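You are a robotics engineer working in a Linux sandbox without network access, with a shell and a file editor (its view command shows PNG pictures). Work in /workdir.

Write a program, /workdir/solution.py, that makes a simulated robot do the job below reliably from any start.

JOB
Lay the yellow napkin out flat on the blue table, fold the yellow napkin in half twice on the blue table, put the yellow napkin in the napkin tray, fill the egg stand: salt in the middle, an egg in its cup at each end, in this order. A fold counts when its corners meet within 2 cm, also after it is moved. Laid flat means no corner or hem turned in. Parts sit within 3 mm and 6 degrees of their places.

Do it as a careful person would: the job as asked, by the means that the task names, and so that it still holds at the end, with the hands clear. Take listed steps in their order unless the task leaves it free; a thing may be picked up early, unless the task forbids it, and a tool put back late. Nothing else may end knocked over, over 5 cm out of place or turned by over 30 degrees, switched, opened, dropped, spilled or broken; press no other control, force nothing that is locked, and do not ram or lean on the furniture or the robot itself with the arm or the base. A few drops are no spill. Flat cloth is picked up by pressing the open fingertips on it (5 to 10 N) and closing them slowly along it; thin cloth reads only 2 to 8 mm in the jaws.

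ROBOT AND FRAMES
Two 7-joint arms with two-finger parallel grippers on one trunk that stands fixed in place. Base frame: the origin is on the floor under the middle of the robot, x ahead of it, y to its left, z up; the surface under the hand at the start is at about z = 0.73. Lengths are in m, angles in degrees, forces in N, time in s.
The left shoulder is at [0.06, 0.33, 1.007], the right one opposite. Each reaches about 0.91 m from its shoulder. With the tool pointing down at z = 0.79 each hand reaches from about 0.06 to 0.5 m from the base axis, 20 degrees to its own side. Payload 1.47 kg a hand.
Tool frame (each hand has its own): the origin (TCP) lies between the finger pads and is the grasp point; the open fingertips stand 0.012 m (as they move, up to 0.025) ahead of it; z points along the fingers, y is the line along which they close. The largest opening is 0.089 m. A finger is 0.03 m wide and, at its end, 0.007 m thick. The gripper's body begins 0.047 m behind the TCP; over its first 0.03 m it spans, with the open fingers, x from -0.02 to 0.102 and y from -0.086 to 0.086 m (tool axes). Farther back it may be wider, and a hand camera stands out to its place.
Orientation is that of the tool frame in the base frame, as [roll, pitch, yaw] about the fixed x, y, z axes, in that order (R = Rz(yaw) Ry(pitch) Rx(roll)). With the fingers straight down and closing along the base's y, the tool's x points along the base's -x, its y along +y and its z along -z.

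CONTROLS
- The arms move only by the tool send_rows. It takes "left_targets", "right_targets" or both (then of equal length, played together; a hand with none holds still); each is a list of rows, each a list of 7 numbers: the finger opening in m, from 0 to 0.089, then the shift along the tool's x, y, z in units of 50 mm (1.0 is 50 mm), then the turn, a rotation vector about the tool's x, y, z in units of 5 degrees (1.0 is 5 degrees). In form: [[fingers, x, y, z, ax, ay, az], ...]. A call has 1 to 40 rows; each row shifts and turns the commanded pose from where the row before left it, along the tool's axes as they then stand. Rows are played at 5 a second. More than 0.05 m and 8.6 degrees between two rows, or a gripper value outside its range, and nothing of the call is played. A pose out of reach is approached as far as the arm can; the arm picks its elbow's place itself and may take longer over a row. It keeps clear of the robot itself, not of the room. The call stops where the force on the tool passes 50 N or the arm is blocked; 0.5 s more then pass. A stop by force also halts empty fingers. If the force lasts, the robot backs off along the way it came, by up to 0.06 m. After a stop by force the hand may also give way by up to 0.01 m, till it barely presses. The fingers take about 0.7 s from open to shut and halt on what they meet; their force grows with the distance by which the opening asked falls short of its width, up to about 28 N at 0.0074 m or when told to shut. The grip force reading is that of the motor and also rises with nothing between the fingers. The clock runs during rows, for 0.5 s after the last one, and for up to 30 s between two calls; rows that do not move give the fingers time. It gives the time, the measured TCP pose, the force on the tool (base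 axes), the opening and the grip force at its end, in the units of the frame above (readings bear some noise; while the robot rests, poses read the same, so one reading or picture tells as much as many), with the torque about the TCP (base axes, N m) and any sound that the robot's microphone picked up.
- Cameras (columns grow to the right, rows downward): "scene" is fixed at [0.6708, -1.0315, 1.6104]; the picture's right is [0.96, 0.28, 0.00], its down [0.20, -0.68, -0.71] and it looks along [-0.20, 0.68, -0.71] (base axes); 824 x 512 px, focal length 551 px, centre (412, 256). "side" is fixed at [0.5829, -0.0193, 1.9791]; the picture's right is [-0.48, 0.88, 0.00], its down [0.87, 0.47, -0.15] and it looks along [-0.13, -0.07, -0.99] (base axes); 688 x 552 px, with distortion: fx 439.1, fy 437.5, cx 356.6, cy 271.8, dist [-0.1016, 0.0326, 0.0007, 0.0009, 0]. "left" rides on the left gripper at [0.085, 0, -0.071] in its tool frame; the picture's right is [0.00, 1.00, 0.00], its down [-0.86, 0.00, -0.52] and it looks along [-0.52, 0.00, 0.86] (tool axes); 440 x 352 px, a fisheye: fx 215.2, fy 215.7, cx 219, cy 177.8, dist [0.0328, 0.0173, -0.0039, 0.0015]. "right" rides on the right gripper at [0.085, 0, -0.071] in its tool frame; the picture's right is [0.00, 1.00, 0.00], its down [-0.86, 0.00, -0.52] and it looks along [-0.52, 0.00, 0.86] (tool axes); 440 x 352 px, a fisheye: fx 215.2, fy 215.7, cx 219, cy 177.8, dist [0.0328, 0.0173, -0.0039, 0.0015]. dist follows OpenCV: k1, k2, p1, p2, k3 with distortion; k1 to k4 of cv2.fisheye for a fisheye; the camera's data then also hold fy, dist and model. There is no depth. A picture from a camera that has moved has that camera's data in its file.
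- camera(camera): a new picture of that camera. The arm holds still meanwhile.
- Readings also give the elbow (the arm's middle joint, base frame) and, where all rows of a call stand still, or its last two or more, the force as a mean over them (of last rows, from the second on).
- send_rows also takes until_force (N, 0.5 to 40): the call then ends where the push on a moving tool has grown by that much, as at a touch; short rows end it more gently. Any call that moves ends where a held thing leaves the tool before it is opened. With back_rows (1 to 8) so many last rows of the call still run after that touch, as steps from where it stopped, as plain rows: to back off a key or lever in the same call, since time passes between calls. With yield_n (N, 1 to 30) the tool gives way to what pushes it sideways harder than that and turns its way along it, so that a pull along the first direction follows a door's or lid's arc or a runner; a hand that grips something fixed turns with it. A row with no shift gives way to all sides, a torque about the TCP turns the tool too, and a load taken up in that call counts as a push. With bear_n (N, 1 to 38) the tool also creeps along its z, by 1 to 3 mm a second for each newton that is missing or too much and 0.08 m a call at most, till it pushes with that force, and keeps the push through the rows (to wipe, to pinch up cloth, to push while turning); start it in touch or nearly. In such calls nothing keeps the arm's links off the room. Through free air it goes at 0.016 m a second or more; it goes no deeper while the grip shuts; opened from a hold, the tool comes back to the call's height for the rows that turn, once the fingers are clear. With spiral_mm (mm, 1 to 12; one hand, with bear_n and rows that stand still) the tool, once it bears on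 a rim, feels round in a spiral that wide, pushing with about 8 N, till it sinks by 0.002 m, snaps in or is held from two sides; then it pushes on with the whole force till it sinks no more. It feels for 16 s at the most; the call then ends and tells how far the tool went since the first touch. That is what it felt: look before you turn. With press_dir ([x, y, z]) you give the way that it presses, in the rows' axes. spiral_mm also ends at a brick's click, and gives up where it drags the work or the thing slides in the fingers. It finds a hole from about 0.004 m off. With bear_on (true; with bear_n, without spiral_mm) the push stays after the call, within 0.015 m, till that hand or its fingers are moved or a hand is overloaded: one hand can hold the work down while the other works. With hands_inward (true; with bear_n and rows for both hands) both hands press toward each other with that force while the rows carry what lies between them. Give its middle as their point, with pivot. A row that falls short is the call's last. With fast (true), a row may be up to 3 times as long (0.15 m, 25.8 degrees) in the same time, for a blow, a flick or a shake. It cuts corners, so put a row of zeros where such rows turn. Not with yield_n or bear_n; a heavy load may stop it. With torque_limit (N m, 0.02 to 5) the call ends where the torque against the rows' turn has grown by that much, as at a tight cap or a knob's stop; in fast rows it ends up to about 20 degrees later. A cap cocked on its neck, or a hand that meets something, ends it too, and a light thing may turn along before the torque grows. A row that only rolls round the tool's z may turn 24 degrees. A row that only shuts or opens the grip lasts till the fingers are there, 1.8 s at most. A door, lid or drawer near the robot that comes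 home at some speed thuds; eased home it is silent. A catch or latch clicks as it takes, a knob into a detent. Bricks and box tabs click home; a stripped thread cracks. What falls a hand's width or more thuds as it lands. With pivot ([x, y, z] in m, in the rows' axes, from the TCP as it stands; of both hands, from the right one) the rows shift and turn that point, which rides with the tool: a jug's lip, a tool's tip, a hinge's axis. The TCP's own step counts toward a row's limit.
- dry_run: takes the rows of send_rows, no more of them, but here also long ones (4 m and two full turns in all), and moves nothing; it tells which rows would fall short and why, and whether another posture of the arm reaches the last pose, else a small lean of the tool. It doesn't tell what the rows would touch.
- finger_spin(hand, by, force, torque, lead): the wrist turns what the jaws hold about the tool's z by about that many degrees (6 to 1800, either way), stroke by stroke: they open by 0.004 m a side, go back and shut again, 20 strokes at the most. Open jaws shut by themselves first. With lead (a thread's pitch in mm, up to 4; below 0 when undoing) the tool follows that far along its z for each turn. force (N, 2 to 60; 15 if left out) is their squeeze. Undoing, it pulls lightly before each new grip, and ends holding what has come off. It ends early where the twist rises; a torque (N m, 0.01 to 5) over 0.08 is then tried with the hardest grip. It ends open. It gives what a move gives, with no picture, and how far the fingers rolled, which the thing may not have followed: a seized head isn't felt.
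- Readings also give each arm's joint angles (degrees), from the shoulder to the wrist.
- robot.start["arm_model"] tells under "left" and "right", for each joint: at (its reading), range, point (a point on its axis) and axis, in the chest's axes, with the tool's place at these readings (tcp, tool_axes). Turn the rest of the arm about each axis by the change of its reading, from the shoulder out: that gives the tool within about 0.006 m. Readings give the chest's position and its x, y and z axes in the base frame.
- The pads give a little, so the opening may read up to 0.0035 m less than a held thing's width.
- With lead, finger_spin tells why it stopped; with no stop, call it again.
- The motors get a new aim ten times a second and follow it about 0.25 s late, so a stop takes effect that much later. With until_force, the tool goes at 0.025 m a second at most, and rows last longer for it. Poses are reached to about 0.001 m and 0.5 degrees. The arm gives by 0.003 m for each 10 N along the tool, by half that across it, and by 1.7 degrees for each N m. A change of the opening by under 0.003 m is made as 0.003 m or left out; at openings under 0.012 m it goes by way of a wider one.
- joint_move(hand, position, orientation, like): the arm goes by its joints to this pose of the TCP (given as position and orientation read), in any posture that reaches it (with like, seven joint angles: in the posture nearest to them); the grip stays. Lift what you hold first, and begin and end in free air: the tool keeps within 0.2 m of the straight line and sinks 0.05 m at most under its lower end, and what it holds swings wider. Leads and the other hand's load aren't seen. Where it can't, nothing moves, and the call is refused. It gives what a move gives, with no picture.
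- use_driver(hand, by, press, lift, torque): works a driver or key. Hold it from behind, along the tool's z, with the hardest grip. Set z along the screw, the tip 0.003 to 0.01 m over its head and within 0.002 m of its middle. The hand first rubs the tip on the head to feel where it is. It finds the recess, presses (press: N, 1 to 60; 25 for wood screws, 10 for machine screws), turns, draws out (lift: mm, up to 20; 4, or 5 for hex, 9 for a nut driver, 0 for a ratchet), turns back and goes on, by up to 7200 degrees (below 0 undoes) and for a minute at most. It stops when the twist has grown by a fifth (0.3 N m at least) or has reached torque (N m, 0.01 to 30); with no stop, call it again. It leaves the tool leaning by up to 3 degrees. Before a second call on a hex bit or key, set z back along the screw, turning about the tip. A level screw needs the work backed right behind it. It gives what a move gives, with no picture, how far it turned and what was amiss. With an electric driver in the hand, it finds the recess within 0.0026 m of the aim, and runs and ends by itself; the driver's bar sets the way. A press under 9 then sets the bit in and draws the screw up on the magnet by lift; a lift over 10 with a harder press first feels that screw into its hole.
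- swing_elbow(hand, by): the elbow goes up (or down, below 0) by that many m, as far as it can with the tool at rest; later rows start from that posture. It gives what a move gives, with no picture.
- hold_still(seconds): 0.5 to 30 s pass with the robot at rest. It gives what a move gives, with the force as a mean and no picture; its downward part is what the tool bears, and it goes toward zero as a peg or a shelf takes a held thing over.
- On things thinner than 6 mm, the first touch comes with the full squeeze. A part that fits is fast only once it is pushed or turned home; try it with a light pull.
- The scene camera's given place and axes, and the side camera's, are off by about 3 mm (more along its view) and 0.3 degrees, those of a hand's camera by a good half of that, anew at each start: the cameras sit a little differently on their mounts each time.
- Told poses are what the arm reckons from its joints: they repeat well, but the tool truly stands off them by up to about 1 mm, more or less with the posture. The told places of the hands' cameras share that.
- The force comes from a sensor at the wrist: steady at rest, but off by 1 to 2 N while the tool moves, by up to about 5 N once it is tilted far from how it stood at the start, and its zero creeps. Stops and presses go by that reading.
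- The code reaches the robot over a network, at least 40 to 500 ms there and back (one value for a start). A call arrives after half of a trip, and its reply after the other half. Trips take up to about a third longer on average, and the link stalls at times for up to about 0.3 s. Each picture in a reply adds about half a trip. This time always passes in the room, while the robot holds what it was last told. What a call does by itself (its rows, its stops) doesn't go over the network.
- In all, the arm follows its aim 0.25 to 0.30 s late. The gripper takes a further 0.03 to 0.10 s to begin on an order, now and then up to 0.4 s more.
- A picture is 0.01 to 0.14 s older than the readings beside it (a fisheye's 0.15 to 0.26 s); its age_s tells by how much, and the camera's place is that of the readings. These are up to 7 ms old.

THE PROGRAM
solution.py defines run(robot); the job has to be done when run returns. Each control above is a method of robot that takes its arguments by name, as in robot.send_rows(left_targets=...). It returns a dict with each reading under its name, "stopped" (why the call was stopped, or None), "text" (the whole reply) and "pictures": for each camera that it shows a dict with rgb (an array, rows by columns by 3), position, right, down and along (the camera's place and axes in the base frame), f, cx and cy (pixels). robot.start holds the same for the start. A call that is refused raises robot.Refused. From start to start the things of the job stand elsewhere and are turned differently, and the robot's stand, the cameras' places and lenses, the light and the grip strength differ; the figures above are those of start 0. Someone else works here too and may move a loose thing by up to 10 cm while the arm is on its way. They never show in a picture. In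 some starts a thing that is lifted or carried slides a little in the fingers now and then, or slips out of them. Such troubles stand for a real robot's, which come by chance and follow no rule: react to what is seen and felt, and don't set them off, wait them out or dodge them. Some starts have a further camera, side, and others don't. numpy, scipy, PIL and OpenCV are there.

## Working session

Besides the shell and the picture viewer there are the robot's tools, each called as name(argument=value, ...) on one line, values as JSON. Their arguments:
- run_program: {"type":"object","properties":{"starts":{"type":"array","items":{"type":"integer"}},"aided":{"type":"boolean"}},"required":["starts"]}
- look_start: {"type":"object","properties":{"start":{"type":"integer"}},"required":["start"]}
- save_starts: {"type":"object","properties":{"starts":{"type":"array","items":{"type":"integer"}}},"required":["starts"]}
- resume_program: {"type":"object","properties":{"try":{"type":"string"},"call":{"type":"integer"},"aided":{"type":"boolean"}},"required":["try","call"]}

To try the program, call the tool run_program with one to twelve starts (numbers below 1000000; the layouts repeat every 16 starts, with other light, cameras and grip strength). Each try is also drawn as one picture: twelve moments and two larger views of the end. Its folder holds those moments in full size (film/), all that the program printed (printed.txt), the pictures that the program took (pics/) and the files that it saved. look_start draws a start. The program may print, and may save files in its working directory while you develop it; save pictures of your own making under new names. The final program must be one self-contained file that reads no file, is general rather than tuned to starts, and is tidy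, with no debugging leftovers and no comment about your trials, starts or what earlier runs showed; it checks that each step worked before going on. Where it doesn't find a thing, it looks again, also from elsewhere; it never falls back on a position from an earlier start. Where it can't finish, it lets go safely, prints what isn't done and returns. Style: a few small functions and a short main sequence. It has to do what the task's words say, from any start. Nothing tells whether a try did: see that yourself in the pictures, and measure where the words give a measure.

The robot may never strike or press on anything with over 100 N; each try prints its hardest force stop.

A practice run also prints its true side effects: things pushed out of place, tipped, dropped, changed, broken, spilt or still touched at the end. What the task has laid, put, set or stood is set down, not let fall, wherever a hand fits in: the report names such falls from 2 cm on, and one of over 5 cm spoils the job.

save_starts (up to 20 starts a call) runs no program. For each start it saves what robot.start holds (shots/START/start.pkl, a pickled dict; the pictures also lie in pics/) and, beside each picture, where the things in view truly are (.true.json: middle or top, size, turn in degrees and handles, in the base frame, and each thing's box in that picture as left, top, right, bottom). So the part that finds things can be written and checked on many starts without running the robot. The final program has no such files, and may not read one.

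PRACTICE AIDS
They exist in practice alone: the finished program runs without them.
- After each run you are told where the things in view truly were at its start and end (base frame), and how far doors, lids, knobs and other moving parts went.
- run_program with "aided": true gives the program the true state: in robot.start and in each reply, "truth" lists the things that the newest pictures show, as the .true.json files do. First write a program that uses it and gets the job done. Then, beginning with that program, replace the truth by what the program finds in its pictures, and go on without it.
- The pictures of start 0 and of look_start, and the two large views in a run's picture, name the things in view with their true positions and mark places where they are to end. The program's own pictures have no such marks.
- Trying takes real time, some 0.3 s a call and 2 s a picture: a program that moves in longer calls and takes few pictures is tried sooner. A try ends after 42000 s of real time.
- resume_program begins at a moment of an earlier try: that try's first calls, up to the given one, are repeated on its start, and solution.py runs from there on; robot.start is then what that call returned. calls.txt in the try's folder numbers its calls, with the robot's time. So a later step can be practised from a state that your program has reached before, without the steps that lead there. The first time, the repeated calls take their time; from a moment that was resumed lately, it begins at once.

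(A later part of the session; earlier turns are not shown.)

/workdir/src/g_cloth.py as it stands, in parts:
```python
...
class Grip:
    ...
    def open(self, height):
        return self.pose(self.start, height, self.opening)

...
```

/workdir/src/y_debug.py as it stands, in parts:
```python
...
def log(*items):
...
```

```bash
cd /workdir; ls runs | cut -d_ -f1 | uniq -c | tr '\n' ' '; ls exp dev
```

```text
      1 002       6 003      10 004       6 005       1 006      12 007      12 008       5 009      12 010       1 011       1 012       1 013      12 014       1 015       1 016       1 017       1 018       1 019       1 020       1 021       1 022       1 023       1 024       1 025       1 026       1 027       1 028       1 029       1 030      12 031       1 032       1 033       1 034       1 035       1 036      12 037       1 038       1 039      12 040       1 041       1 042       1 043       1 044       1 045       1 046       1 047      12 048       1 049       1 050       1 051      12 052      12 054       6 055       2 056       1 057      12 058 dev:
aim2.py
corner_cf.py
corner_data.py
corner_est.py
corner_fit.py
curls.py
ears.py
f1.py
f2.py
fake.py
folds.py
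fsheet.py
half.py
history.py
hung.py
naps.py
opens.py
pairs.py
pick.py
quarter_close.py
quarter_data.py
quarter_edges.py
quarter_edges2.py
quarter_fit.py
quarter_flaw.py
render.py
rp
show.sh
smooth.py
stages.py
sum.py
synth.py
t84.py
t85.py
t_above.py
t_bar.py
t_c2.py
t_clear.py
t_corner.py
t_edges.py
t_fake.py
t_fit.py
t_flow.py
t_front.py
t_nap.py
t_paint.py
t_quad.py
t_replay.py
t_room.py
t_sits.py
t_stand.py
t_things.py
t_top.py
t_tow.py
t_wide.py
tabs.py
tows.py
trace.py
util.py
z_napkin.py
z_stand.py
zoom1.py

exp:
base.py
e1.py
e15.py
e18.py
e2.py
e21.py
e22.py
e24.py
e25.py
e26.py
e27.py
e28.py
e30.py
e31.py
e32.py
e33.py
e36.py
e38.py
e39.py
e41.py
e42.py
e43.py
e44.py
e45.py
e46.py
e47.py
e49.py
e50.py
e55.py
e56.py
e57.py
f_cloth_old.py
lib2.py
lib3.py
lib4.py
lib5.py
lib6.py
lib7.py
lib8.py
```

```bash
cd /workdir; cat dev/hung.py; cat dev/f1.py | head -40; grep -n -A22 "FOLD.*lane" runs/058_start156/log.txt | cut -c1-330 | head -30
```

```text
"""fold 2: where the free corners hang (relative to the table's edge) against the later gap between them"""
import sys,re,ast,numpy as np
def own(l): return np.array(ast.literal_eval(re.search(r'own=(\[\[.*?\]\])',l).group(1)))*1000
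def unit(v): return v/np.linalg.norm(v)
for d in sys.argv[1:]:
    L=open(d+'/log.txt').read().split('\n')
    rel=[i for i,l in enumerate(L) if 'TRUTH released' in l]
    for r0,r1 in zip(rel,rel[1:]):
        seg=L[r0:r1+1]
        f=[l for l in seg if 'FOLD out' in l and 'left' in l]
        if not f: continue
        hung0=[l for l in L[:r0] if 'TRUTH hung' in l][-1]
        if 'lane' not in [l for l in L[:r0] if 'FOLD out' in l][-1]: continue
        H=own(hung0); R1=own(L[r0])
        held=np.argsort(-H[:,2])[:2]; low=np.argsort(-H[:,2])[2:]
        B,C=sorted(held,key=lambda k:-R1[k,1]); A,D=sorted(low,key=lambda k:-R1[k,1])
        front=float(re.search(r'\} \[([0-9.]+)',f[-1]).group(1))*1000+20
        get=lambda key: own([l for l in seg if 'TRUTH '+key in l][-1])
        b,s,h,k,e=get('before'),get('shut'),get('hung'),get('look'),own(L[r1])
        g=lambda P,i,j:np.array([-(P[i]-P[j])[1],(P[i]-P[j])[0],(P[i]-P[j])[2]])
        F=lambda v:'%4.0f %4.0f %4.0f'%tuple(v)
        v=unit((R1[C]+R1[D]-R1[A]-R1[B])[:2])
        Lb=g(b,B,A)*(1,-1,1)
        w=re.search(r'\] \[([0-9.]+), ([0-9.]+)\]$',[l for l in seg if ' tips ' in l][-1]).groups()
        print(d[5:8],d.split('start')[1].rjust(3),'front %3.0f'%front,'| hung B x%4.0f z%3.0f  A x%4.0f z%3.0f  y%4.0f'%(h[B,0]-front,h[B,2]-730,h[A,0]-front,h[A,2]-730,h[B,1]-h[C,1]),
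              '| R1 v %3.0f shut %3.0f look %3.0f'%(-(R1[C]-R1[D])[:2]@v,g(s,C,D)[1],g(k,C,D)[1]),'| L before',F(Lb),'| dL',F(g(k,B,A)-Lb),'| w',w[0][3:],w[1][3:])
"""fold 1 per corner: held corner before (vs vision), widths, landing vs tips; lower corner vs vision; result"""
import sys,re,ast,numpy as np
def own(l): return np.array(ast.literal_eval(re.search(r'own=(\[\[.*?\]\])',l).group(1)))*1000
def nums(l): return [float(x) for x in re.findall(r'-?\d+\.\d+(?:e-?\d+)?',l)][1:]
for d in sys.argv[1:]:
    L=open(d+'/log.txt').read().split('\n')
    r=next((i for i,l in enumerate(L) if 'TRUTH released' in l),None)
    if r is None: continue
    last=lambda key,end: max(i for i in range(end) if key in L[i])
    b=last('TRUTH before',r); c0=last(' corners ',b); c1=last(' corners ',r); p=last(' pinch ',r); t=last(' tips ',r)
    if 'None' in L[c0]+L[c1]: continue
    v0=np.array(nums(L[c0])[:4]).reshape(2,2)*1000; v1=np.array(nums(L[c1])[:4]).reshape(2,2)*1000
    tips=np.array(nums(L[t])[:6]).reshape(2,3)*1000; w=np.array(nums(L[t])[6:8])*1000; pw=np.array(nums(L[p])[-4:])*1000
    B,R=own(L[b]),own(L[r]); held=[np.linalg.norm(B[:,:2]-v,axis=1).argmin() for v in v0]; rest=[k for k in range(4) if k not in held]
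    for k,s in enumerate((1,-1)):
        def fr(q,v): 
            a=v[0]-v[1]; a=a/np.linalg.norm(a); return np.round([q[0]*a[1]-q[1]*a[0],s*(q[:2]@a)]).astype(int)
        low=min(rest,key=lambda j:np.linalg.norm(R[j,:2]-v1[k])); h=held[k]
        f=lambda a:'%4d%4d'%tuple(a)
        print(d[5:8],d[-2:],'LR'[k],'before',f(fr(B[h,:2]-v0[k],v0)),'z%3d'%(B[h,2]-730),'w %4.1f %4.1f %4.1f'%(pw[k],pw[2+k],w[k]),'| held-tips',f(fr(R[h,:2]-tips[k,:2],v1)),'z%3d'%(R[h,2]-730),'| low zb%3d'%(B[low,2]-730),f(fr(R[low,:2]-v1[k],v1)),'z%3d'%(R[low,2]-730),'| gap',f(fr(R[h]-R[low],v1)),'%3d'%np.linalg.norm(R[h]-R[low]))
84: 243.0 FOLD out 0.040 lane [0.4225, -0.002] 8 span 0.292
85- 243.0 TRUTH before apart 469 own=[[0.475, 0.191, 0.734], [0.804, 0.166, 0.731], [0.785, -0.161, 0.74], [0.46, -0.138, 0.731]] top=0.744 open=0.96
86- 252.2 pinch [('l', [0.502, 0.17], 267, [0.0, 0.0]), ('r', [0.486, -0.122], -273, [0.0, 0.0])] [0.0083, 0.0029] [0.009, 0.0026]
87- 255.8 TRUTH hung apart 467 own=[[0.338, 0.148, 1.063], [0.325, 0.137, 0.736], [0.387, -0.186, 0.741], [0.384, -0.165, 1.056]] top=1.063 open=0.09
88- 255.8 hung [0.2, -0.1, 0.0] [-0.2, 0.1, -0.1]
89- 255.8 POSTURE hung [39, -26, -3, 125, -1, 81, 134] [62, -25, -27, 121, -11, 82, 121] [-0.0, 0.38, 1.29] [0.04, -0.41, 1.29]
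90- 257.2 STOP stopped in row 3 (right hand): the force on the tool changed by as much as was asked
91- 257.2 stretched 0.295 [0.009, 0.0026]
92- 262.6 corners [0.4475, 0.1517] [0.4955, -0.1669] expected [[0.4495, 0.169], [0.4956, -0.1589]]
93- 262.6 TRUTH look apart 353 own=[[0.527, 0.176, 0.817], [0.451, 0.158, 0.747], [0.493, -0.166, 0.738], [0.573, -0.141, 0.81]] top=0.817 open=0.54
94- 264.6 tips [[0.473, 0.1409, 0.7486], [0.5082, -0.1531, 0.7484]] [0.009, 0.0026]
95- 264.6 forces [0.1, 0.3, -0.4] [0.1, 0.1, 0.1] [-0.03, -0.02, 0.01] [0.0, 0.01, 0.0] [-0.0004, 0.0005, 0.0006] [-0.0003, -0.0003, 0.0004]
96- 265.8 opened [0.0006, -0.0008, -0.0002] [0.0006, -0.0001, -0.0004] [0.0, 0.2, -0.1] [0.0, 0.1, 0.2]
97- 267.4 TRUTH released apart 332 own=[[0.447, 0.152, 0.74], [0.452, 0.159, 0.74], [0.476, -0.172, 0.738], [0.494, -0.165, 0.742]] top=0.751 open=0.5
98- 269.5 view 14 0.506 [0.335, 0.163, 0.341, 0.163] [3.0, 5.0, 2.0, 6.0] own=[[0.447, 0.152, 0.74], [0.452, 0.159, 0.74], [0.476, -0.172, 0.738], [0.494, -0.165, 0.742]] top=0.751 open=0.5
99- 269.5 quad [[0.4533, 0.1561], [0.4821, -0.178], [0.6441, -0.1643], [0.6153, 0.1753]]
100- 269.5 joints [30, -33, -18, 130, -10, 82, 106] [47, 38, -37, 50, 22, 98, 110]
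101- 269.5 HALF 0.008 [0.3353, 0.1626, 0.3408, 0.1631] [0.0032, 0.0049, 0.0022, 0.0061]
102- 269.5 SLIDE -85 [0.0742, 0.0007]
103- 282.9 TRUTH slid apart 331 own=[[0.766, 0.113, 0.739], [0.773, 0.11, 0.739], [0.447, 0.054, 0.738], [0.457, 0.037, 0.742]] top=0.751 open=0.5
104- 285.4 view 15 0.505 [0.164, 0.339, 0.163, 0.335] [5.0, 4.0, 7.0, 3.0] own=[[0.766, 0.113, 0.739], [0.773, 0.11, 0.739], [0.447, 0.054, 0.738], [0.457, 0.037, 0.742]] top=0.751 open=0.5
105- 285.4 quad [[0.4446, 0.0485], [0.4782, -0.1124], [0.8107, -0.0476], [0.7737, 0.1109]]
106- 285.4 joints [15, -31, -7, 130, -4, 81, 100] [49, 40, -42, 48, 26, 99, 108]
--
168: 427.0 FOLD out 0.040 lane [0.4235, -0.002] 8 span 0.293
169- 427.0 TRUTH before apart 465 own=[[0.773, -0.179, 0.74], [0.443, -0.185, 0.731], [0.445, 0.144, 0.742], [0.778, 0.138, 0.735]] top=0.746 open=0.96
170- 435.6 pinch [('l', [0.473, 0.123], 270, [0.0, 0.0]), ('r', [0.471, -0.17], -270, [0.0, 0.0])] [0.0083, 0.0083] [0.0016, 0.0083]
171- 439.1 TRUTH hung apart 443 own=[[0.38, -0.147, 0.735], [0.382, -0.169, 1.045], [0.341, 0.153, 1.058], [0.327, 0.15, 0.746]] top=1.06 open=0.14
172- 439.1 hung [-0.2, -0.6, -0.7] [0.2, 0.0, -0.2]
173- 439.1 POSTURE hung [54, -27, -15, 125, -7, 82, 140] [85, -33, -43, 121, -22, 85, 131] [0.02, 0.41, 1.29] [0.08, -0.46, 1.27]
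```

```bash
cd /workdir; for b in 052 053 057; do grep -n -A4 "def landing" bak/$b/h_fold.py | head -5; done; ls runs/058_start156 | head -100 | tr '\n' ' '; ls runs/058_start156/pics | wc -l
```

```text
73:    def landing(self, lower, yaw):
74-        """Poses that let the held corners down on these two and leave them."""
75-        return self.laying(lower.mean(0) + 0.019 * heading(yaw), yaw, -heading(yaw), ((0.02, 0.017),), LOOSEN, 0.013)
76-
77-
73:    def landing(self, lower, yaw):
74-        """Poses that let the held corners down on these two and leave them."""
75-        return self.laying(lower.mean(0) + 0.018 * heading(yaw) - 0.0015 * heading(yaw + 90), yaw, -heading(yaw), ((0.02, 0.017),), LOOSEN, 0.013)
76-
77-
73:    def landing(self, lower, yaw):
74-        """Poses that let the held corners down on these two and leave them."""
75-        return self.laying(lower.mean(0) + 0.018 * heading(yaw) - 0.0015 * heading(yaw + 90), yaw, -heading(yaw), ((0.02, 0.017),), LOOSEN, 0.013)
76-
77-
calls.txt close_21.png close_48.png film film.png log.txt nap_02.png nap_03.png nap_04.png nap_05.png nap_06.png nap_07.png nap_08.png nap_09.png nap_10.png nap_11.png nap_14.png nap_15.png nap_16.png nap_20.png nap_22.png nap_23.png nap_24.png nap_27.png nap_28.png nap_29.png nap_33.png nap_34.png nap_35.png nap_36.png nap_37.png nap_38.png nap_41.png nap_42.png nap_43.png nap_47.png nap_49.png nap_50.png peek_17_lift.png peek_30_lift.png peek_44_lift.png pics printed.txt shot_12_afterleft.png shot_13_afterright.png shot_18_afterleft.png shot_19_afterright.png shot_25_afterleft.png shot_26_afterright.png shot_31_afterleft.png shot_32_afterright.png shot_39_afterleft.png shot_40_afterright.png shot_45_afterleft.png shot_46_afterright.png solution.py thing_01.png thing_51.png thing_52.png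 thing_53.png thing_54.png thing_55.png 382
```

```bash
cd /workdir; cat > dev/f1b.py <<'E'
"""fold 1, every attempt, per held corner: state before, widths, corner relative to the fingertips when hung and after release"""
import sys,re,ast,glob,numpy as np,pickle
def own(l): return np.array(ast.literal_eval(re.search(r'own=(\[\[.*?\]\])',l).group(1)))*1000
def nums(l): return [float(x) for x in re.findall(r'-?\d+\.\d+(?:e-?\d+)?',l)][1:]
rows=[]
for d in sorted(sum([glob.glob('runs/%s_start*'%a) for a in sys.argv[1:]],[])):
    L=open(d+'/log.txt').read().split('\n'); n=0
    for f in [i for i,l in enumerate(L) if 'FOLD out' in l and 'lane' in l]:
        nxt=lambda key: next((i for i in range(f,min(f+16,len(L))) if key in L[i]),None)
        b,p,t,r,k=nxt('TRUTH before'),nxt(' pinch '),nxt(' tips '),nxt('TRUTH released'),nxt('TRUTH look')
        if None in (b,p,t,r,k): continue
        c0=max(i for i in range(f) if ' corners ' in L[i]); c1=nxt(' corners ')
        if 'None' in L[c0]+L[c1]: continue
        n+=1
        v0=np.array(nums(L[c0])[:4]).reshape(2,2)*1000; v1=np.array(nums(L[c1])[:4]).reshape(2,2)*1000
        tips=np.array(nums(L[t])[:6]).reshape(2,3)*1000; w=np.array(nums(L[t])[6:8])*1000; pw=np.array(nums(L[p])[-4:])*1000
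        B,R,K=own(L[b]),own(L[r]),own(L[k]); held=[np.linalg.norm(B[:,:2]-v,axis=1).argmin() for v in v0]; rest=[j for j in range(4) if j not in held]
        yaw=float(L[f].split()[-3]); lane=np.array(nums(L[f])[1:3])*1000; span=np.linalg.norm(tips[0]-tips[1])
        ex=np.array(nums(L[c1])[4:8]).reshape(2,2)*1000; way=np.array([np.cos(np.radians(yaw)),np.sin(np.radians(yaw))]); left=np.array([-way[1],way[0]])
        for h,s in enumerate((1,-1)):
            def fr(q,v):
                a=v[0]-v[1]; a=a/np.linalg.norm(a); return np.array([q[0]*a[1]-q[1]*a[0],s*(q[:2]@a)])
            low=min(rest,key=lambda j:np.linalg.norm(R[j,:2]-v1[h])); j=held[h]
            tl=ex.mean(0)+80*way+s*span/2*left
            hang=np.array([(K[j,:2]-tl)@way,s*(K[j,:2]-tl)@left,K[j,2]-730-68])
            rows.append(dict(d=d[5:8]+'/'+d.split('start')[1],n=n,h='LR'[h],idx=j,before=np.r_[fr(B[j,:2]-v0[h],v0),B[j,2]-731],w=np.array([pw[h],pw[2+h],w[h]]),hang=hang,rel=np.r_[fr(R[j,:2]-tips[h,:2],v1),R[j,2]-731],low=np.r_[fr(R[low,:2]-v1[h],v1),R[low,2]-731],aim=fr(tips[h,:2]-v1[h],v1),gap=np.r_[fr(R[j]-R[low],v1),R[j,2]-R[low,2]]))
pickle.dump(rows,open('v/f1b.pkl','wb'))
F=lambda v:''.join('%4.0f'%x for x in v)
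for r in sorted(rows,key=lambda r:r['rel'][0]):
    print(r['d'].ljust(7),r['n'],r['h'],r['idx'],'b',F(r['before']),' w',F(r['w']),' hang',F(r['hang']),' rel',F(r['rel']),' low',F(r['low']),' aim',F(r['aim']),' gap',F(r['gap']))
E
python3 dev/f1b.py 052 054 058
```

```text
058/159 3 R 3 b   -1   2   0  w    2   2   2  hang    0  14  12  rel  -30  10   5  low  -21   8   8  aim   15 -16  gap    6 -14  -3
058/151 1 L 3 b   -1   2   4  w    6   2   2  hang   -2   0  20  rel  -29   7  14  low   -5   4   0  aim   24 -21  gap   -0 -18  14
052/106 1 L 2 b    3   1   4  w    2   2   2  hang    2  15  12  rel  -27  12  12  low    7 -10   7  aim   18 -24  gap  -15  -2   5
054/116 1 R 3 b   -3   4  16  w   11  11  11  hang   -6  11  18  rel  -26  22   3  low  -15   4   0  aim   18 -17  gap    7   1   3
058/147 2 R 0 b   -0   3   4  w    8   2   2  hang   -0  11  19  rel  -26  10  19  low    1   1   2  aim   15 -18  gap  -11  -9  17
058/155 2 L 2 b   -2   4   7  w    2   2   2  hang    0  20  12  rel  -25  22   9  low    0   0   0  aim   24 -21  gap   -1   1   9
058/148 1 L 2 b   -2   2   4  w    2   2   2  hang   -0  14  22  rel  -25  15  20  low   -2  -1  17  aim   24 -14  gap    1   2   3
058/159 3 L 2 b    1   4   4  w    2   2   2  hang   -2  18  14  rel  -25  17  14  low    4  -5   8  aim   24 -19  gap   -5   3   6
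058/151 1 R 2 b   -0   1   0  w    7   2   2  hang    0   7   8  rel  -24  15   2  low   -6   1   0  aim   15 -18  gap   -3  -4   2
058/156 2 L 2 b   -2   3  11  w    8   2   2  hang    2  20  14  rel  -24  17  14  low    0   3   1  aim   24 -15  gap   -0  -1  13
058/156 1 L 0 b   -2   2   3  w    8   9   9  hang   -2  14  19  rel  -24  15   9  low    6   7   9  aim   24 -14  gap   -6  -6   0
058/145 3 R 0 b    2   1   0  w    2   2   2  hang   -0  18   1  rel  -24  16   8  low   -3  -6   7  aim   15 -17  gap   -6   5   1
058/154 2 L 2 b    2   4   6  w    2   2   2  hang    2  19   1  rel  -23  20  10  low   -3  -8   2  aim   23 -15  gap    3  13   8
054/120 2 R 3 b   -1   0   2  w    2   2   2  hang   -2   9   2  rel  -23  11   2  low  -12   3   0  aim   18 -17  gap    6  -9   2
058/154 1 L 0 b   -0   1   0  w    2   2   2  hang   -0  17   3  rel  -23  13   3  low    3  -6   9  aim   23 -21  gap   -3  -2  -6
058/144 1 L 2 b   -1   5   9  w    2   2   2  hang    0  27   3  rel  -23  23   1  low   -0   2   0  aim   23 -22  gap    1  -1   1
058/145 2 L 2 b   -1  -0   0  w    9   9   9  hang   -2  20   3  rel  -23  18   5  low    3   2   0  aim   24 -17  gap   -2  -0   5
058/152 4 L 2 b   -0   1   0  w    2   2   2  hang   -0  19   0  rel  -23  18   3  low   -2  -3   0  aim   24 -16  gap    3   5   3
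052/101 1 R 1 b   -2  -0   1  w    9   9   9  hang   -4  15   1  rel  -23  13   3  low   -2   3   0  aim   19 -19  gap   -1  -9   3
058/148 1 R 3 b   -2   0   0  w    2   2   2  hang    0  13   2  rel  -22  13   2  low  -16   7   5  aim   15 -11  gap    9  -5  -3
054/112 1 L 0 b   -1   1   2  w    2   2   2  hang   -0  21   2  rel  -22  16   3  low    1   1   1  aim   19 -24  gap   -4  -9   2
054/122 1 R 0 b   -3  -2   0  w    2   2   2  hang   -0  10   2  rel  -22  16   0  low   11 -13   4  aim   17 -14  gap  -15  16  -4
058/159 4 L 2 b   -1   3   2  w    2   2   2  hang    0  22   7  rel  -21  21  17  low    1  -6   0  aim   25 -18  gap    2   9  17
058/159 2 L 2 b    0   2   1  w    2   2   2  hang    0  20  13  rel  -21  23  16  low    7   2  11  aim   24 -15  gap   -5   6   5
052/108 1 L 2 b    1   6   0  w    2   2   2  hang   -0  21   1  rel  -21  19   4  low   -4  -3   0  aim   19 -19  gap    3   4   4
058/154 2 R 1 b   -2  -0   0  w    2   2   2  hang    2   1   8  rel  -21   3   6  low   -7   8  13  aim   15 -12  gap    1 -17  -7
052/103 1 L 2 b    2   3   7  w    2   2   2  hang   -0  15  11  rel  -21  13  17  low    3   1   8  aim   18 -15  gap   -5  -3   9
058/156 2 R 1 b   -2  -3   0  w    8   8   8  hang   -3  11   0  rel  -21   9   6  low   -4  -3   0  aim   15 -13  gap   -2  -0   6
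054/121 2 R 2 b    1   3   7  w    2   2   2  hang   -0  15  24  rel  -21  21  19  low   -7   1   0  aim   18 -20  gap    4  -1  19
052/100 1 R 1 b    2  -9   0  w    3   2   2  hang    0   3   2  rel  -21   6   1  low   -2   4   0  aim   19 -18  gap    1 -15   1
058/155 2 R 3 b   -4   1  19  w    2   2   2  hang    0   4  19  rel  -21   2  19  low   -4   7   8  aim   14 -17  gap   -2 -22  11
054/124 1 L 0 b   -1   2   0  w    2   2   2  hang    0  21   1  rel  -20  17   1  low   -2   1   0  aim   18 -17  gap   -0  -2   1
058/159 1 L 2 b   -1   3   3  w    2   2   2  hang    0  20   8  rel  -20  20   6  low   -1  -0   0  aim   24 -21  gap    5  -0   6
054/115 2 R 1 b   -0   1   5  w    2   2   2  hang    2  18   3  rel  -20  16   7  low   -4   6   0  aim   18  -7  gap    2   3   7
058/156 3 L 2 b   -2   1   0  w    2   2   2  hang    2  24  14  rel  -20  23  13  low    0   3  10  aim   24 -13  gap    4   8   3
054/115 1 L 3 b   -1   1   0  w    2   2   2  hang    2  16   2  rel  -20  15   2  low   -9   4   0  aim   18 -17  gap    7  -6   2
054/126 1 L 1 b   -2   3  11  w    2   2   2  hang    0  24   0  rel  -19  23   9  low   -0   6  10  aim   17 -18  gap   -2  -1  -1
054/121 2 L 1 b    0   2  11  w    2   2   2  hang   -0  13   4  rel  -19  12   5  low   -3   1   1  aim   18 -23  gap    2 -12   4
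058/149 1 R 3 b   -1   1   0  w    5   2   2  hang   -2  16   0  rel  -19  16   2  low  -10   3   0  aim   15 -12  gap    6   1   2
054/116 1 L 0 b   -1   2   0  w    2   2   2  hang    0  20   2  rel  -19  19   6  low   -1   1   6  aim   17 -19  gap   -1  -1   0
058/154 3 L 3 b    4   4   0  w    8   2   2  hang   -0  16   8  rel  -19  16   7  low    0   2   0  aim   24 -19  gap    5  -5   7
058/157 1 L 2 b   -0   1   0  w    3   2   2  hang   -0  18   0  rel  -19  22   1  low   -1   0   0  aim   23 -21  gap    5  -0   1
058/145 1 L 2 b   -0   2   2  w    2   2   2  hang    0  17   8  rel  -19  15   7  low    0  -4   9  aim   24 -14  gap    4   5  -2
054/122 1 L 1 b    3   3   0  w    2   2   2  hang   -2   8   6  rel  -19  11   6  low  -12   4   0  aim   18 -16  gap   11  -9   6
058/144 1 R 1 b    0   3   0  w    2   2   2  hang    2   6   3  rel  -19  12   1  low   -7   1   0  aim   15 -19  gap    3  -7   1
054/115 2 L 2 b   -0   2   0  w    2   2   2  hang   -0  18   1  rel  -19  19   8  low   -3  -0   9  aim   17 -11  gap    2   9  -1
058/152 1 R 2 b   -2   3   5  w    3   2   2  hang   -0  22   3  rel  -19  23   4  low    0   5   6  aim   16 -21  gap   -3  -3  -2
058/157 1 R 1 b    1   0   0  w    2   2   2  hang   -0  15   1  rel  -18  14   2  low   -6   2   0  aim   15 -19  gap    3  -7   2
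052/101 1 L 2 b   -1   8   0  w    7   2   2  hang    0  21   2  rel  -18  22   7  low    3  -8   7  aim   19 -19  gap   -2  11   0
054/127 1 L 0 b    0   4   3  w    5   2   2  hang   -2  20   1  rel  -18  18   4  low   -5   1   3  aim   19 -21  gap    5  -4   1
054/120 1 L 2 b    1   3   0  w    7   2   2  hang   -0  15  -2  rel  -18  11   0  low    0  -3   0  aim   17 -14  gap   -1   0   0
054/127 1 R 1 b    5  -4   0  w    9   2   2  hang   -2  27  19  rel  -18  27   4  low   -9   7   6  aim   18 -19  gap    9   1  -2
052/108 1 R 1 b    2  -8   0  w    8   8   9  hang   -5  10  -2  rel  -18   8   1  low   -1  -1   0  aim   19 -19  gap    2 -10   1
054/126 1 R 2 b    1   3   0  w    2   2   2  hang    4  22  -1  rel  -18  20   0  low   -4   0   0  aim   16 -15  gap    2   4   0
052/110 1 L 0 b   -1   2   0  w    2   2   2  hang    0  22   1  rel  -18  20   3  low   -4  -2   0  aim   19 -16  gap    5   7   3
054/120 2 L 2 b   -2  -1   2  w    2   2   2  hang   -2  22   1  rel  -17  19  11  low    0   1   0  aim   18 -20  gap    0  -2  11
052/96  1 L 3 b    5  -0   0  w    2   2   2  hang    2  10   8  rel  -17  11   5  low   -3   3  10  aim   19 -21  gap    5 -13  -5
058/145 1 R 1 b    1   0   0  w    2   2   2  hang   -0  18   1  rel  -17  16   4  low  -12   5   2  aim   15 -11  gap   10  -1   2
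054/120 1 R 1 b    0   1   0  w    2   2   2  hang   -0  17   2  rel  -17  18   5  low   -9   2   9  aim   18 -12  gap   10   4  -4
052/99  1 L 0 b    0  -3   1  w    5   2   2  hang    0  13   2  rel  -17  12   9  low   -2  -8   6  aim   19 -13  gap    4   6   3
052/110 1 R 1 b   10  -9   9  w    2   2   2  hang   -0   1  11  rel  -17   4  14  low   -5   0   0  aim   18 -15  gap    6 -12  14
058/155 1 R 1 b   -3   1   0  w    2   2   2  hang   -0  20   1  rel  -17  18   3  low   -9   8   0  aim   15  -8  gap    8   2   3
054/114 1 R 1 b    1   1   0  w    6   2   2  hang   -0  14   2  rel  -17   9   4  low   -3   9   5  aim   18  -4  gap    4  -4  -1
058/144 2 L 0 b   -2   3   1  w    2   2   2  hang    0  19   3  rel  -17  20   9  low    4   7  11  aim   24 -16  gap    3  -3  -2
054/121 1 L 0 b   -0   3  10  w    6   2   2  hang   -2  21  13  rel  -17  19  11  low    2  -2  10  aim   18 -15  gap   -0   6   1
054/112 1 R 1 b   -4   3  21  w    2   2   2  hang    0  15  21  rel  -16  23  25  low  -10   1   0  aim   17 -22  gap   11   0  25
054/114 1 L 2 b    0  -0   0  w    2   2   2  hang    2  13  -8  rel  -16  14  10  low    0   2   1  aim   18  -7  gap    2   5   9
058/145 3 L 1 b    2   4   0  w    2   2   2  hang   -0  11  14  rel  -16  16  10  low   -3   4   3  aim   24 -21  gap   11  -8   7
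054/124 1 R 1 b   -1   0   0  w    4   2   2  hang    1  19   3  rel  -16  18   2  low   -7   3   0  aim   17 -14  gap    8   2   2
052/109 1 R 1 b    0  -1   0  w    2   2   2  hang    0   9  10  rel  -16   9   6  low   -6   5   0  aim   19 -12  gap    9  -8   6
058/152 1 L 3 b    0   3   7  w    4   2   2  hang    2  17  16  rel  -16  19  11  low   -2   2   1  aim   24 -25  gap   10  -7  10
052/103 1 R 1 b    2  -0   0  w    4   2   2  hang    0  17   3  rel  -16  15   1  low   -6   1   0  aim   19 -15  gap    8  -2   1
058/155 3 R 2 b   -2   3   0  w    8   2   2  hang   -0  21   2  rel  -16  21   8  low  -19   1   3  aim   15 -17  gap   18   2   5
058/156 1 R 3 b    1  -1   0  w    3   3   3  hang   -1  11  12  rel  -16  10  11  low  -20   2   7  aim   15 -12  gap   19  -4   4
054/121 1 R 3 b    0  -0   0  w    2   2   2  hang    1  13   3  rel  -16   9   2  low   -5   7  14  aim   17 -12  gap    6 -10 -12
058/145 2 R 1 b    1  -1   0  w    2   2   2  hang    0  15   6  rel  -16  14   6  low  -14   1   0  aim   15 -14  gap   13  -2   6
052/111 1 R 1 b    1   0   0  w    6   2   2  hang    0  13   1  rel  -16  10   2  low   -9   3   7  aim   19 -10  gap   12  -3  -5
058/159 1 R 1 b    1   7   6  w    3   2   2  hang   -0  22  10  rel  -15  18  10  low   -7   5   0  aim   15 -18  gap    6  -5  10
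054/118 1 R 1 b   -1  -2   0  w    2   2   2  hang   -2   7   0  rel  -15   5   3  low   -2  -1   3  aim   17 -14  gap    5  -9   0
058/144 2 R 3 b   -1   4   5  w    2   2   2  hang   -0  10  14  rel  -15  13  13  low  -12   3   0  aim   15 -14  gap   12  -4  13
052/100 1 L 2 b    6   4   0  w    2   2   2  hang   -0  19   1  rel  -15  21   0  low   -0  -3   0  aim   19 -18  gap    4   6   0
058/152 3 L 0 b   -2   2   8  w    2   2   2  hang    2  17  12  rel  -15  12  13  low    6  -3   6  aim   24 -18  gap    3  -3   7
052/99  1 R 3 b   -2  -1   0  w    2   2   2  hang    0  17   2  rel  -15  15   3  low   -8   2   2  aim   19 -14  gap   12  -1   1
058/159 4 R 3 b   -2  -0   0  w    2   2   2  hang    0   8   8  rel  -15   8   1  low  -21   4  -6  aim   15 -15  gap   21 -11   7
058/155 1 L 2 b   -1   3   0  w    2   2   2  hang   -0  19   1  rel  -15  19   2  low    2   4   5  aim   24 -12  gap    8   3  -3
054/117 1 L 2 b   -2   6   0  w    2   2   2  hang   -0  25   1  rel  -15  23   5  low   -3  -4   0  aim   18 -16  gap    6  11   5
054/118 1 L 2 b    0   1   0  w    2   2   2  hang    0  19   0  rel  -14  17   1  low   -1   1   0  aim   18 -17  gap    5  -1   1
052/98  1 L 2 b    0   3   0  w    2   2   2  hang   -8   6 -20  rel  -14  14   1  low   -1   1   0  aim   19 -15  gap    6  -2   1
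054/118 2 R 2 b   -1  -2   0  w    2   2   2  hang    0  15   1  rel  -14  15   1  low   -3  -1   1  aim   18 -15  gap    7   1   0
054/117 1 R 3 b   -1  -1   0  w    2   2   2  hang    0  14   2  rel  -14  14   1  low   -8  -1   0  aim   18 -12  gap   12   2   1
052/109 1 L 0 b   -0   1   0  w    5   2   2  hang    0  17  -1  rel  -13  17   6  low   -6  -3   0  aim   19 -13  gap   12   7   6
058/147 1 R 1 b    6  -1   8  w    2   2   2  hang   -0  12  11  rel  -13  15  11  low  -17  10  11  aim   15 -13  gap   19  -8   0
058/154 3 R 0 b   -0   3   6  w    2   2   2  hang    2  17  14  rel  -13  19  19  low   -1   4   0  aim   15 -16  gap    3  -1  19
058/152 2 R 3 b   -5  -1   6  w    3   2   2  hang    0   6  26  rel  -13   6  22  low  -40   4   0  aim   16 -11  gap   42 -10  22
054/115 1 R 2 b   -0   1   0  w    2   2   2  hang    2  18   3  rel  -13  17   2  low   -9   1   0  aim   18 -14  gap   14   2   2
054/118 2 L 3 b    3   4  11  w    2   2   2  hang   -1   7  16  rel  -13   8  15  low   -2   6   2  aim   18 -17  gap    7 -15  13
058/154 1 R 3 b   -1   4   3  w    3   2   2  hang    0  16  13  rel  -12  15  17  low  -11  11   7  aim   15 -18  gap   14 -14  10
052/98  1 R 1 b   -2  -4   0  w    2   2   2  hang    0  16   1  rel  -12  14   5  low   -5   2  10  aim   19 -15  gap   11  -3  -5
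058/147 1 L 2 b   -1  -0   1  w    4   2   2  hang   -2  14  -2  rel  -12  11   1  low    5  -4  12  aim   24 -16  gap    7  -1 -11
058/149 1 L 2 b   -2   0   0  w    6   2   2  hang   -2  19  -3  rel  -12  18   3  low   -1   2   0  aim   24 -16  gap   13   0   3
058/152 3 R 3 b   -5   2   6  w    5   2   2  hang  -10  17   0  rel  -12  15   8  low  -20   7   8  aim   15 -15  gap   24  -7   0
058/152 2 L 2 b    0   2  10  w    4   2   2  hang   -2  19  13  rel  -10  20   8  low  -12  -6   0  aim   24 -15  gap   26  11   8
058/147 2 L 3 b    3   6  12  w    2   2   2  hang   -0  11  26  rel   -9  14  27  low  -11   2   0  aim   24 -20  gap   26  -8  27
058/159 2 R 3 b   -1   2   0  w    7   2   2  hang   -6   4 -16  rel   -9  -2   1  low  -18   6   5  aim   15 -10  gap   24 -18  -4
052/111 1 L 2 b    1   1   2  w    2   2   2  hang   -2   9 -19  rel   -9  11   0  low    0  -1   0  aim   19 -10  gap   10   3   0
058/156 3 R 3 b   -1  -1   0  w    3   3   3  hang    1  15   2  rel   -7  10   0  low  -10  -1   0  aim   15 -10  gap   18   2   0
052/106 1 R 3 b   23 -16  12  w    2   2   2  hang    0  10  13  rel   -5  11  15  low   -9   2   0  aim   19 -24  gap   23 -15  15
058/152 4 R 1 b   -2   2   0  w    2   2   2  hang   -0  19   3  rel   -2  18   6  low  -10   8   1  aim   15 -13  gap   23  -2   5
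052/96  1 R 2 b    0  -0   0  w    2   2   2  hang   -0  17   2  rel   -1  14   2  low   -4   0   0  aim   19 -21  gap   22  -7   2
058/155 3 L 3 b    9  -5   0  w    5   2   2  hang   -2  28  -1  rel    2  23   7  low    4   5  10  aim   24 -20  gap   22  -2  -3
```

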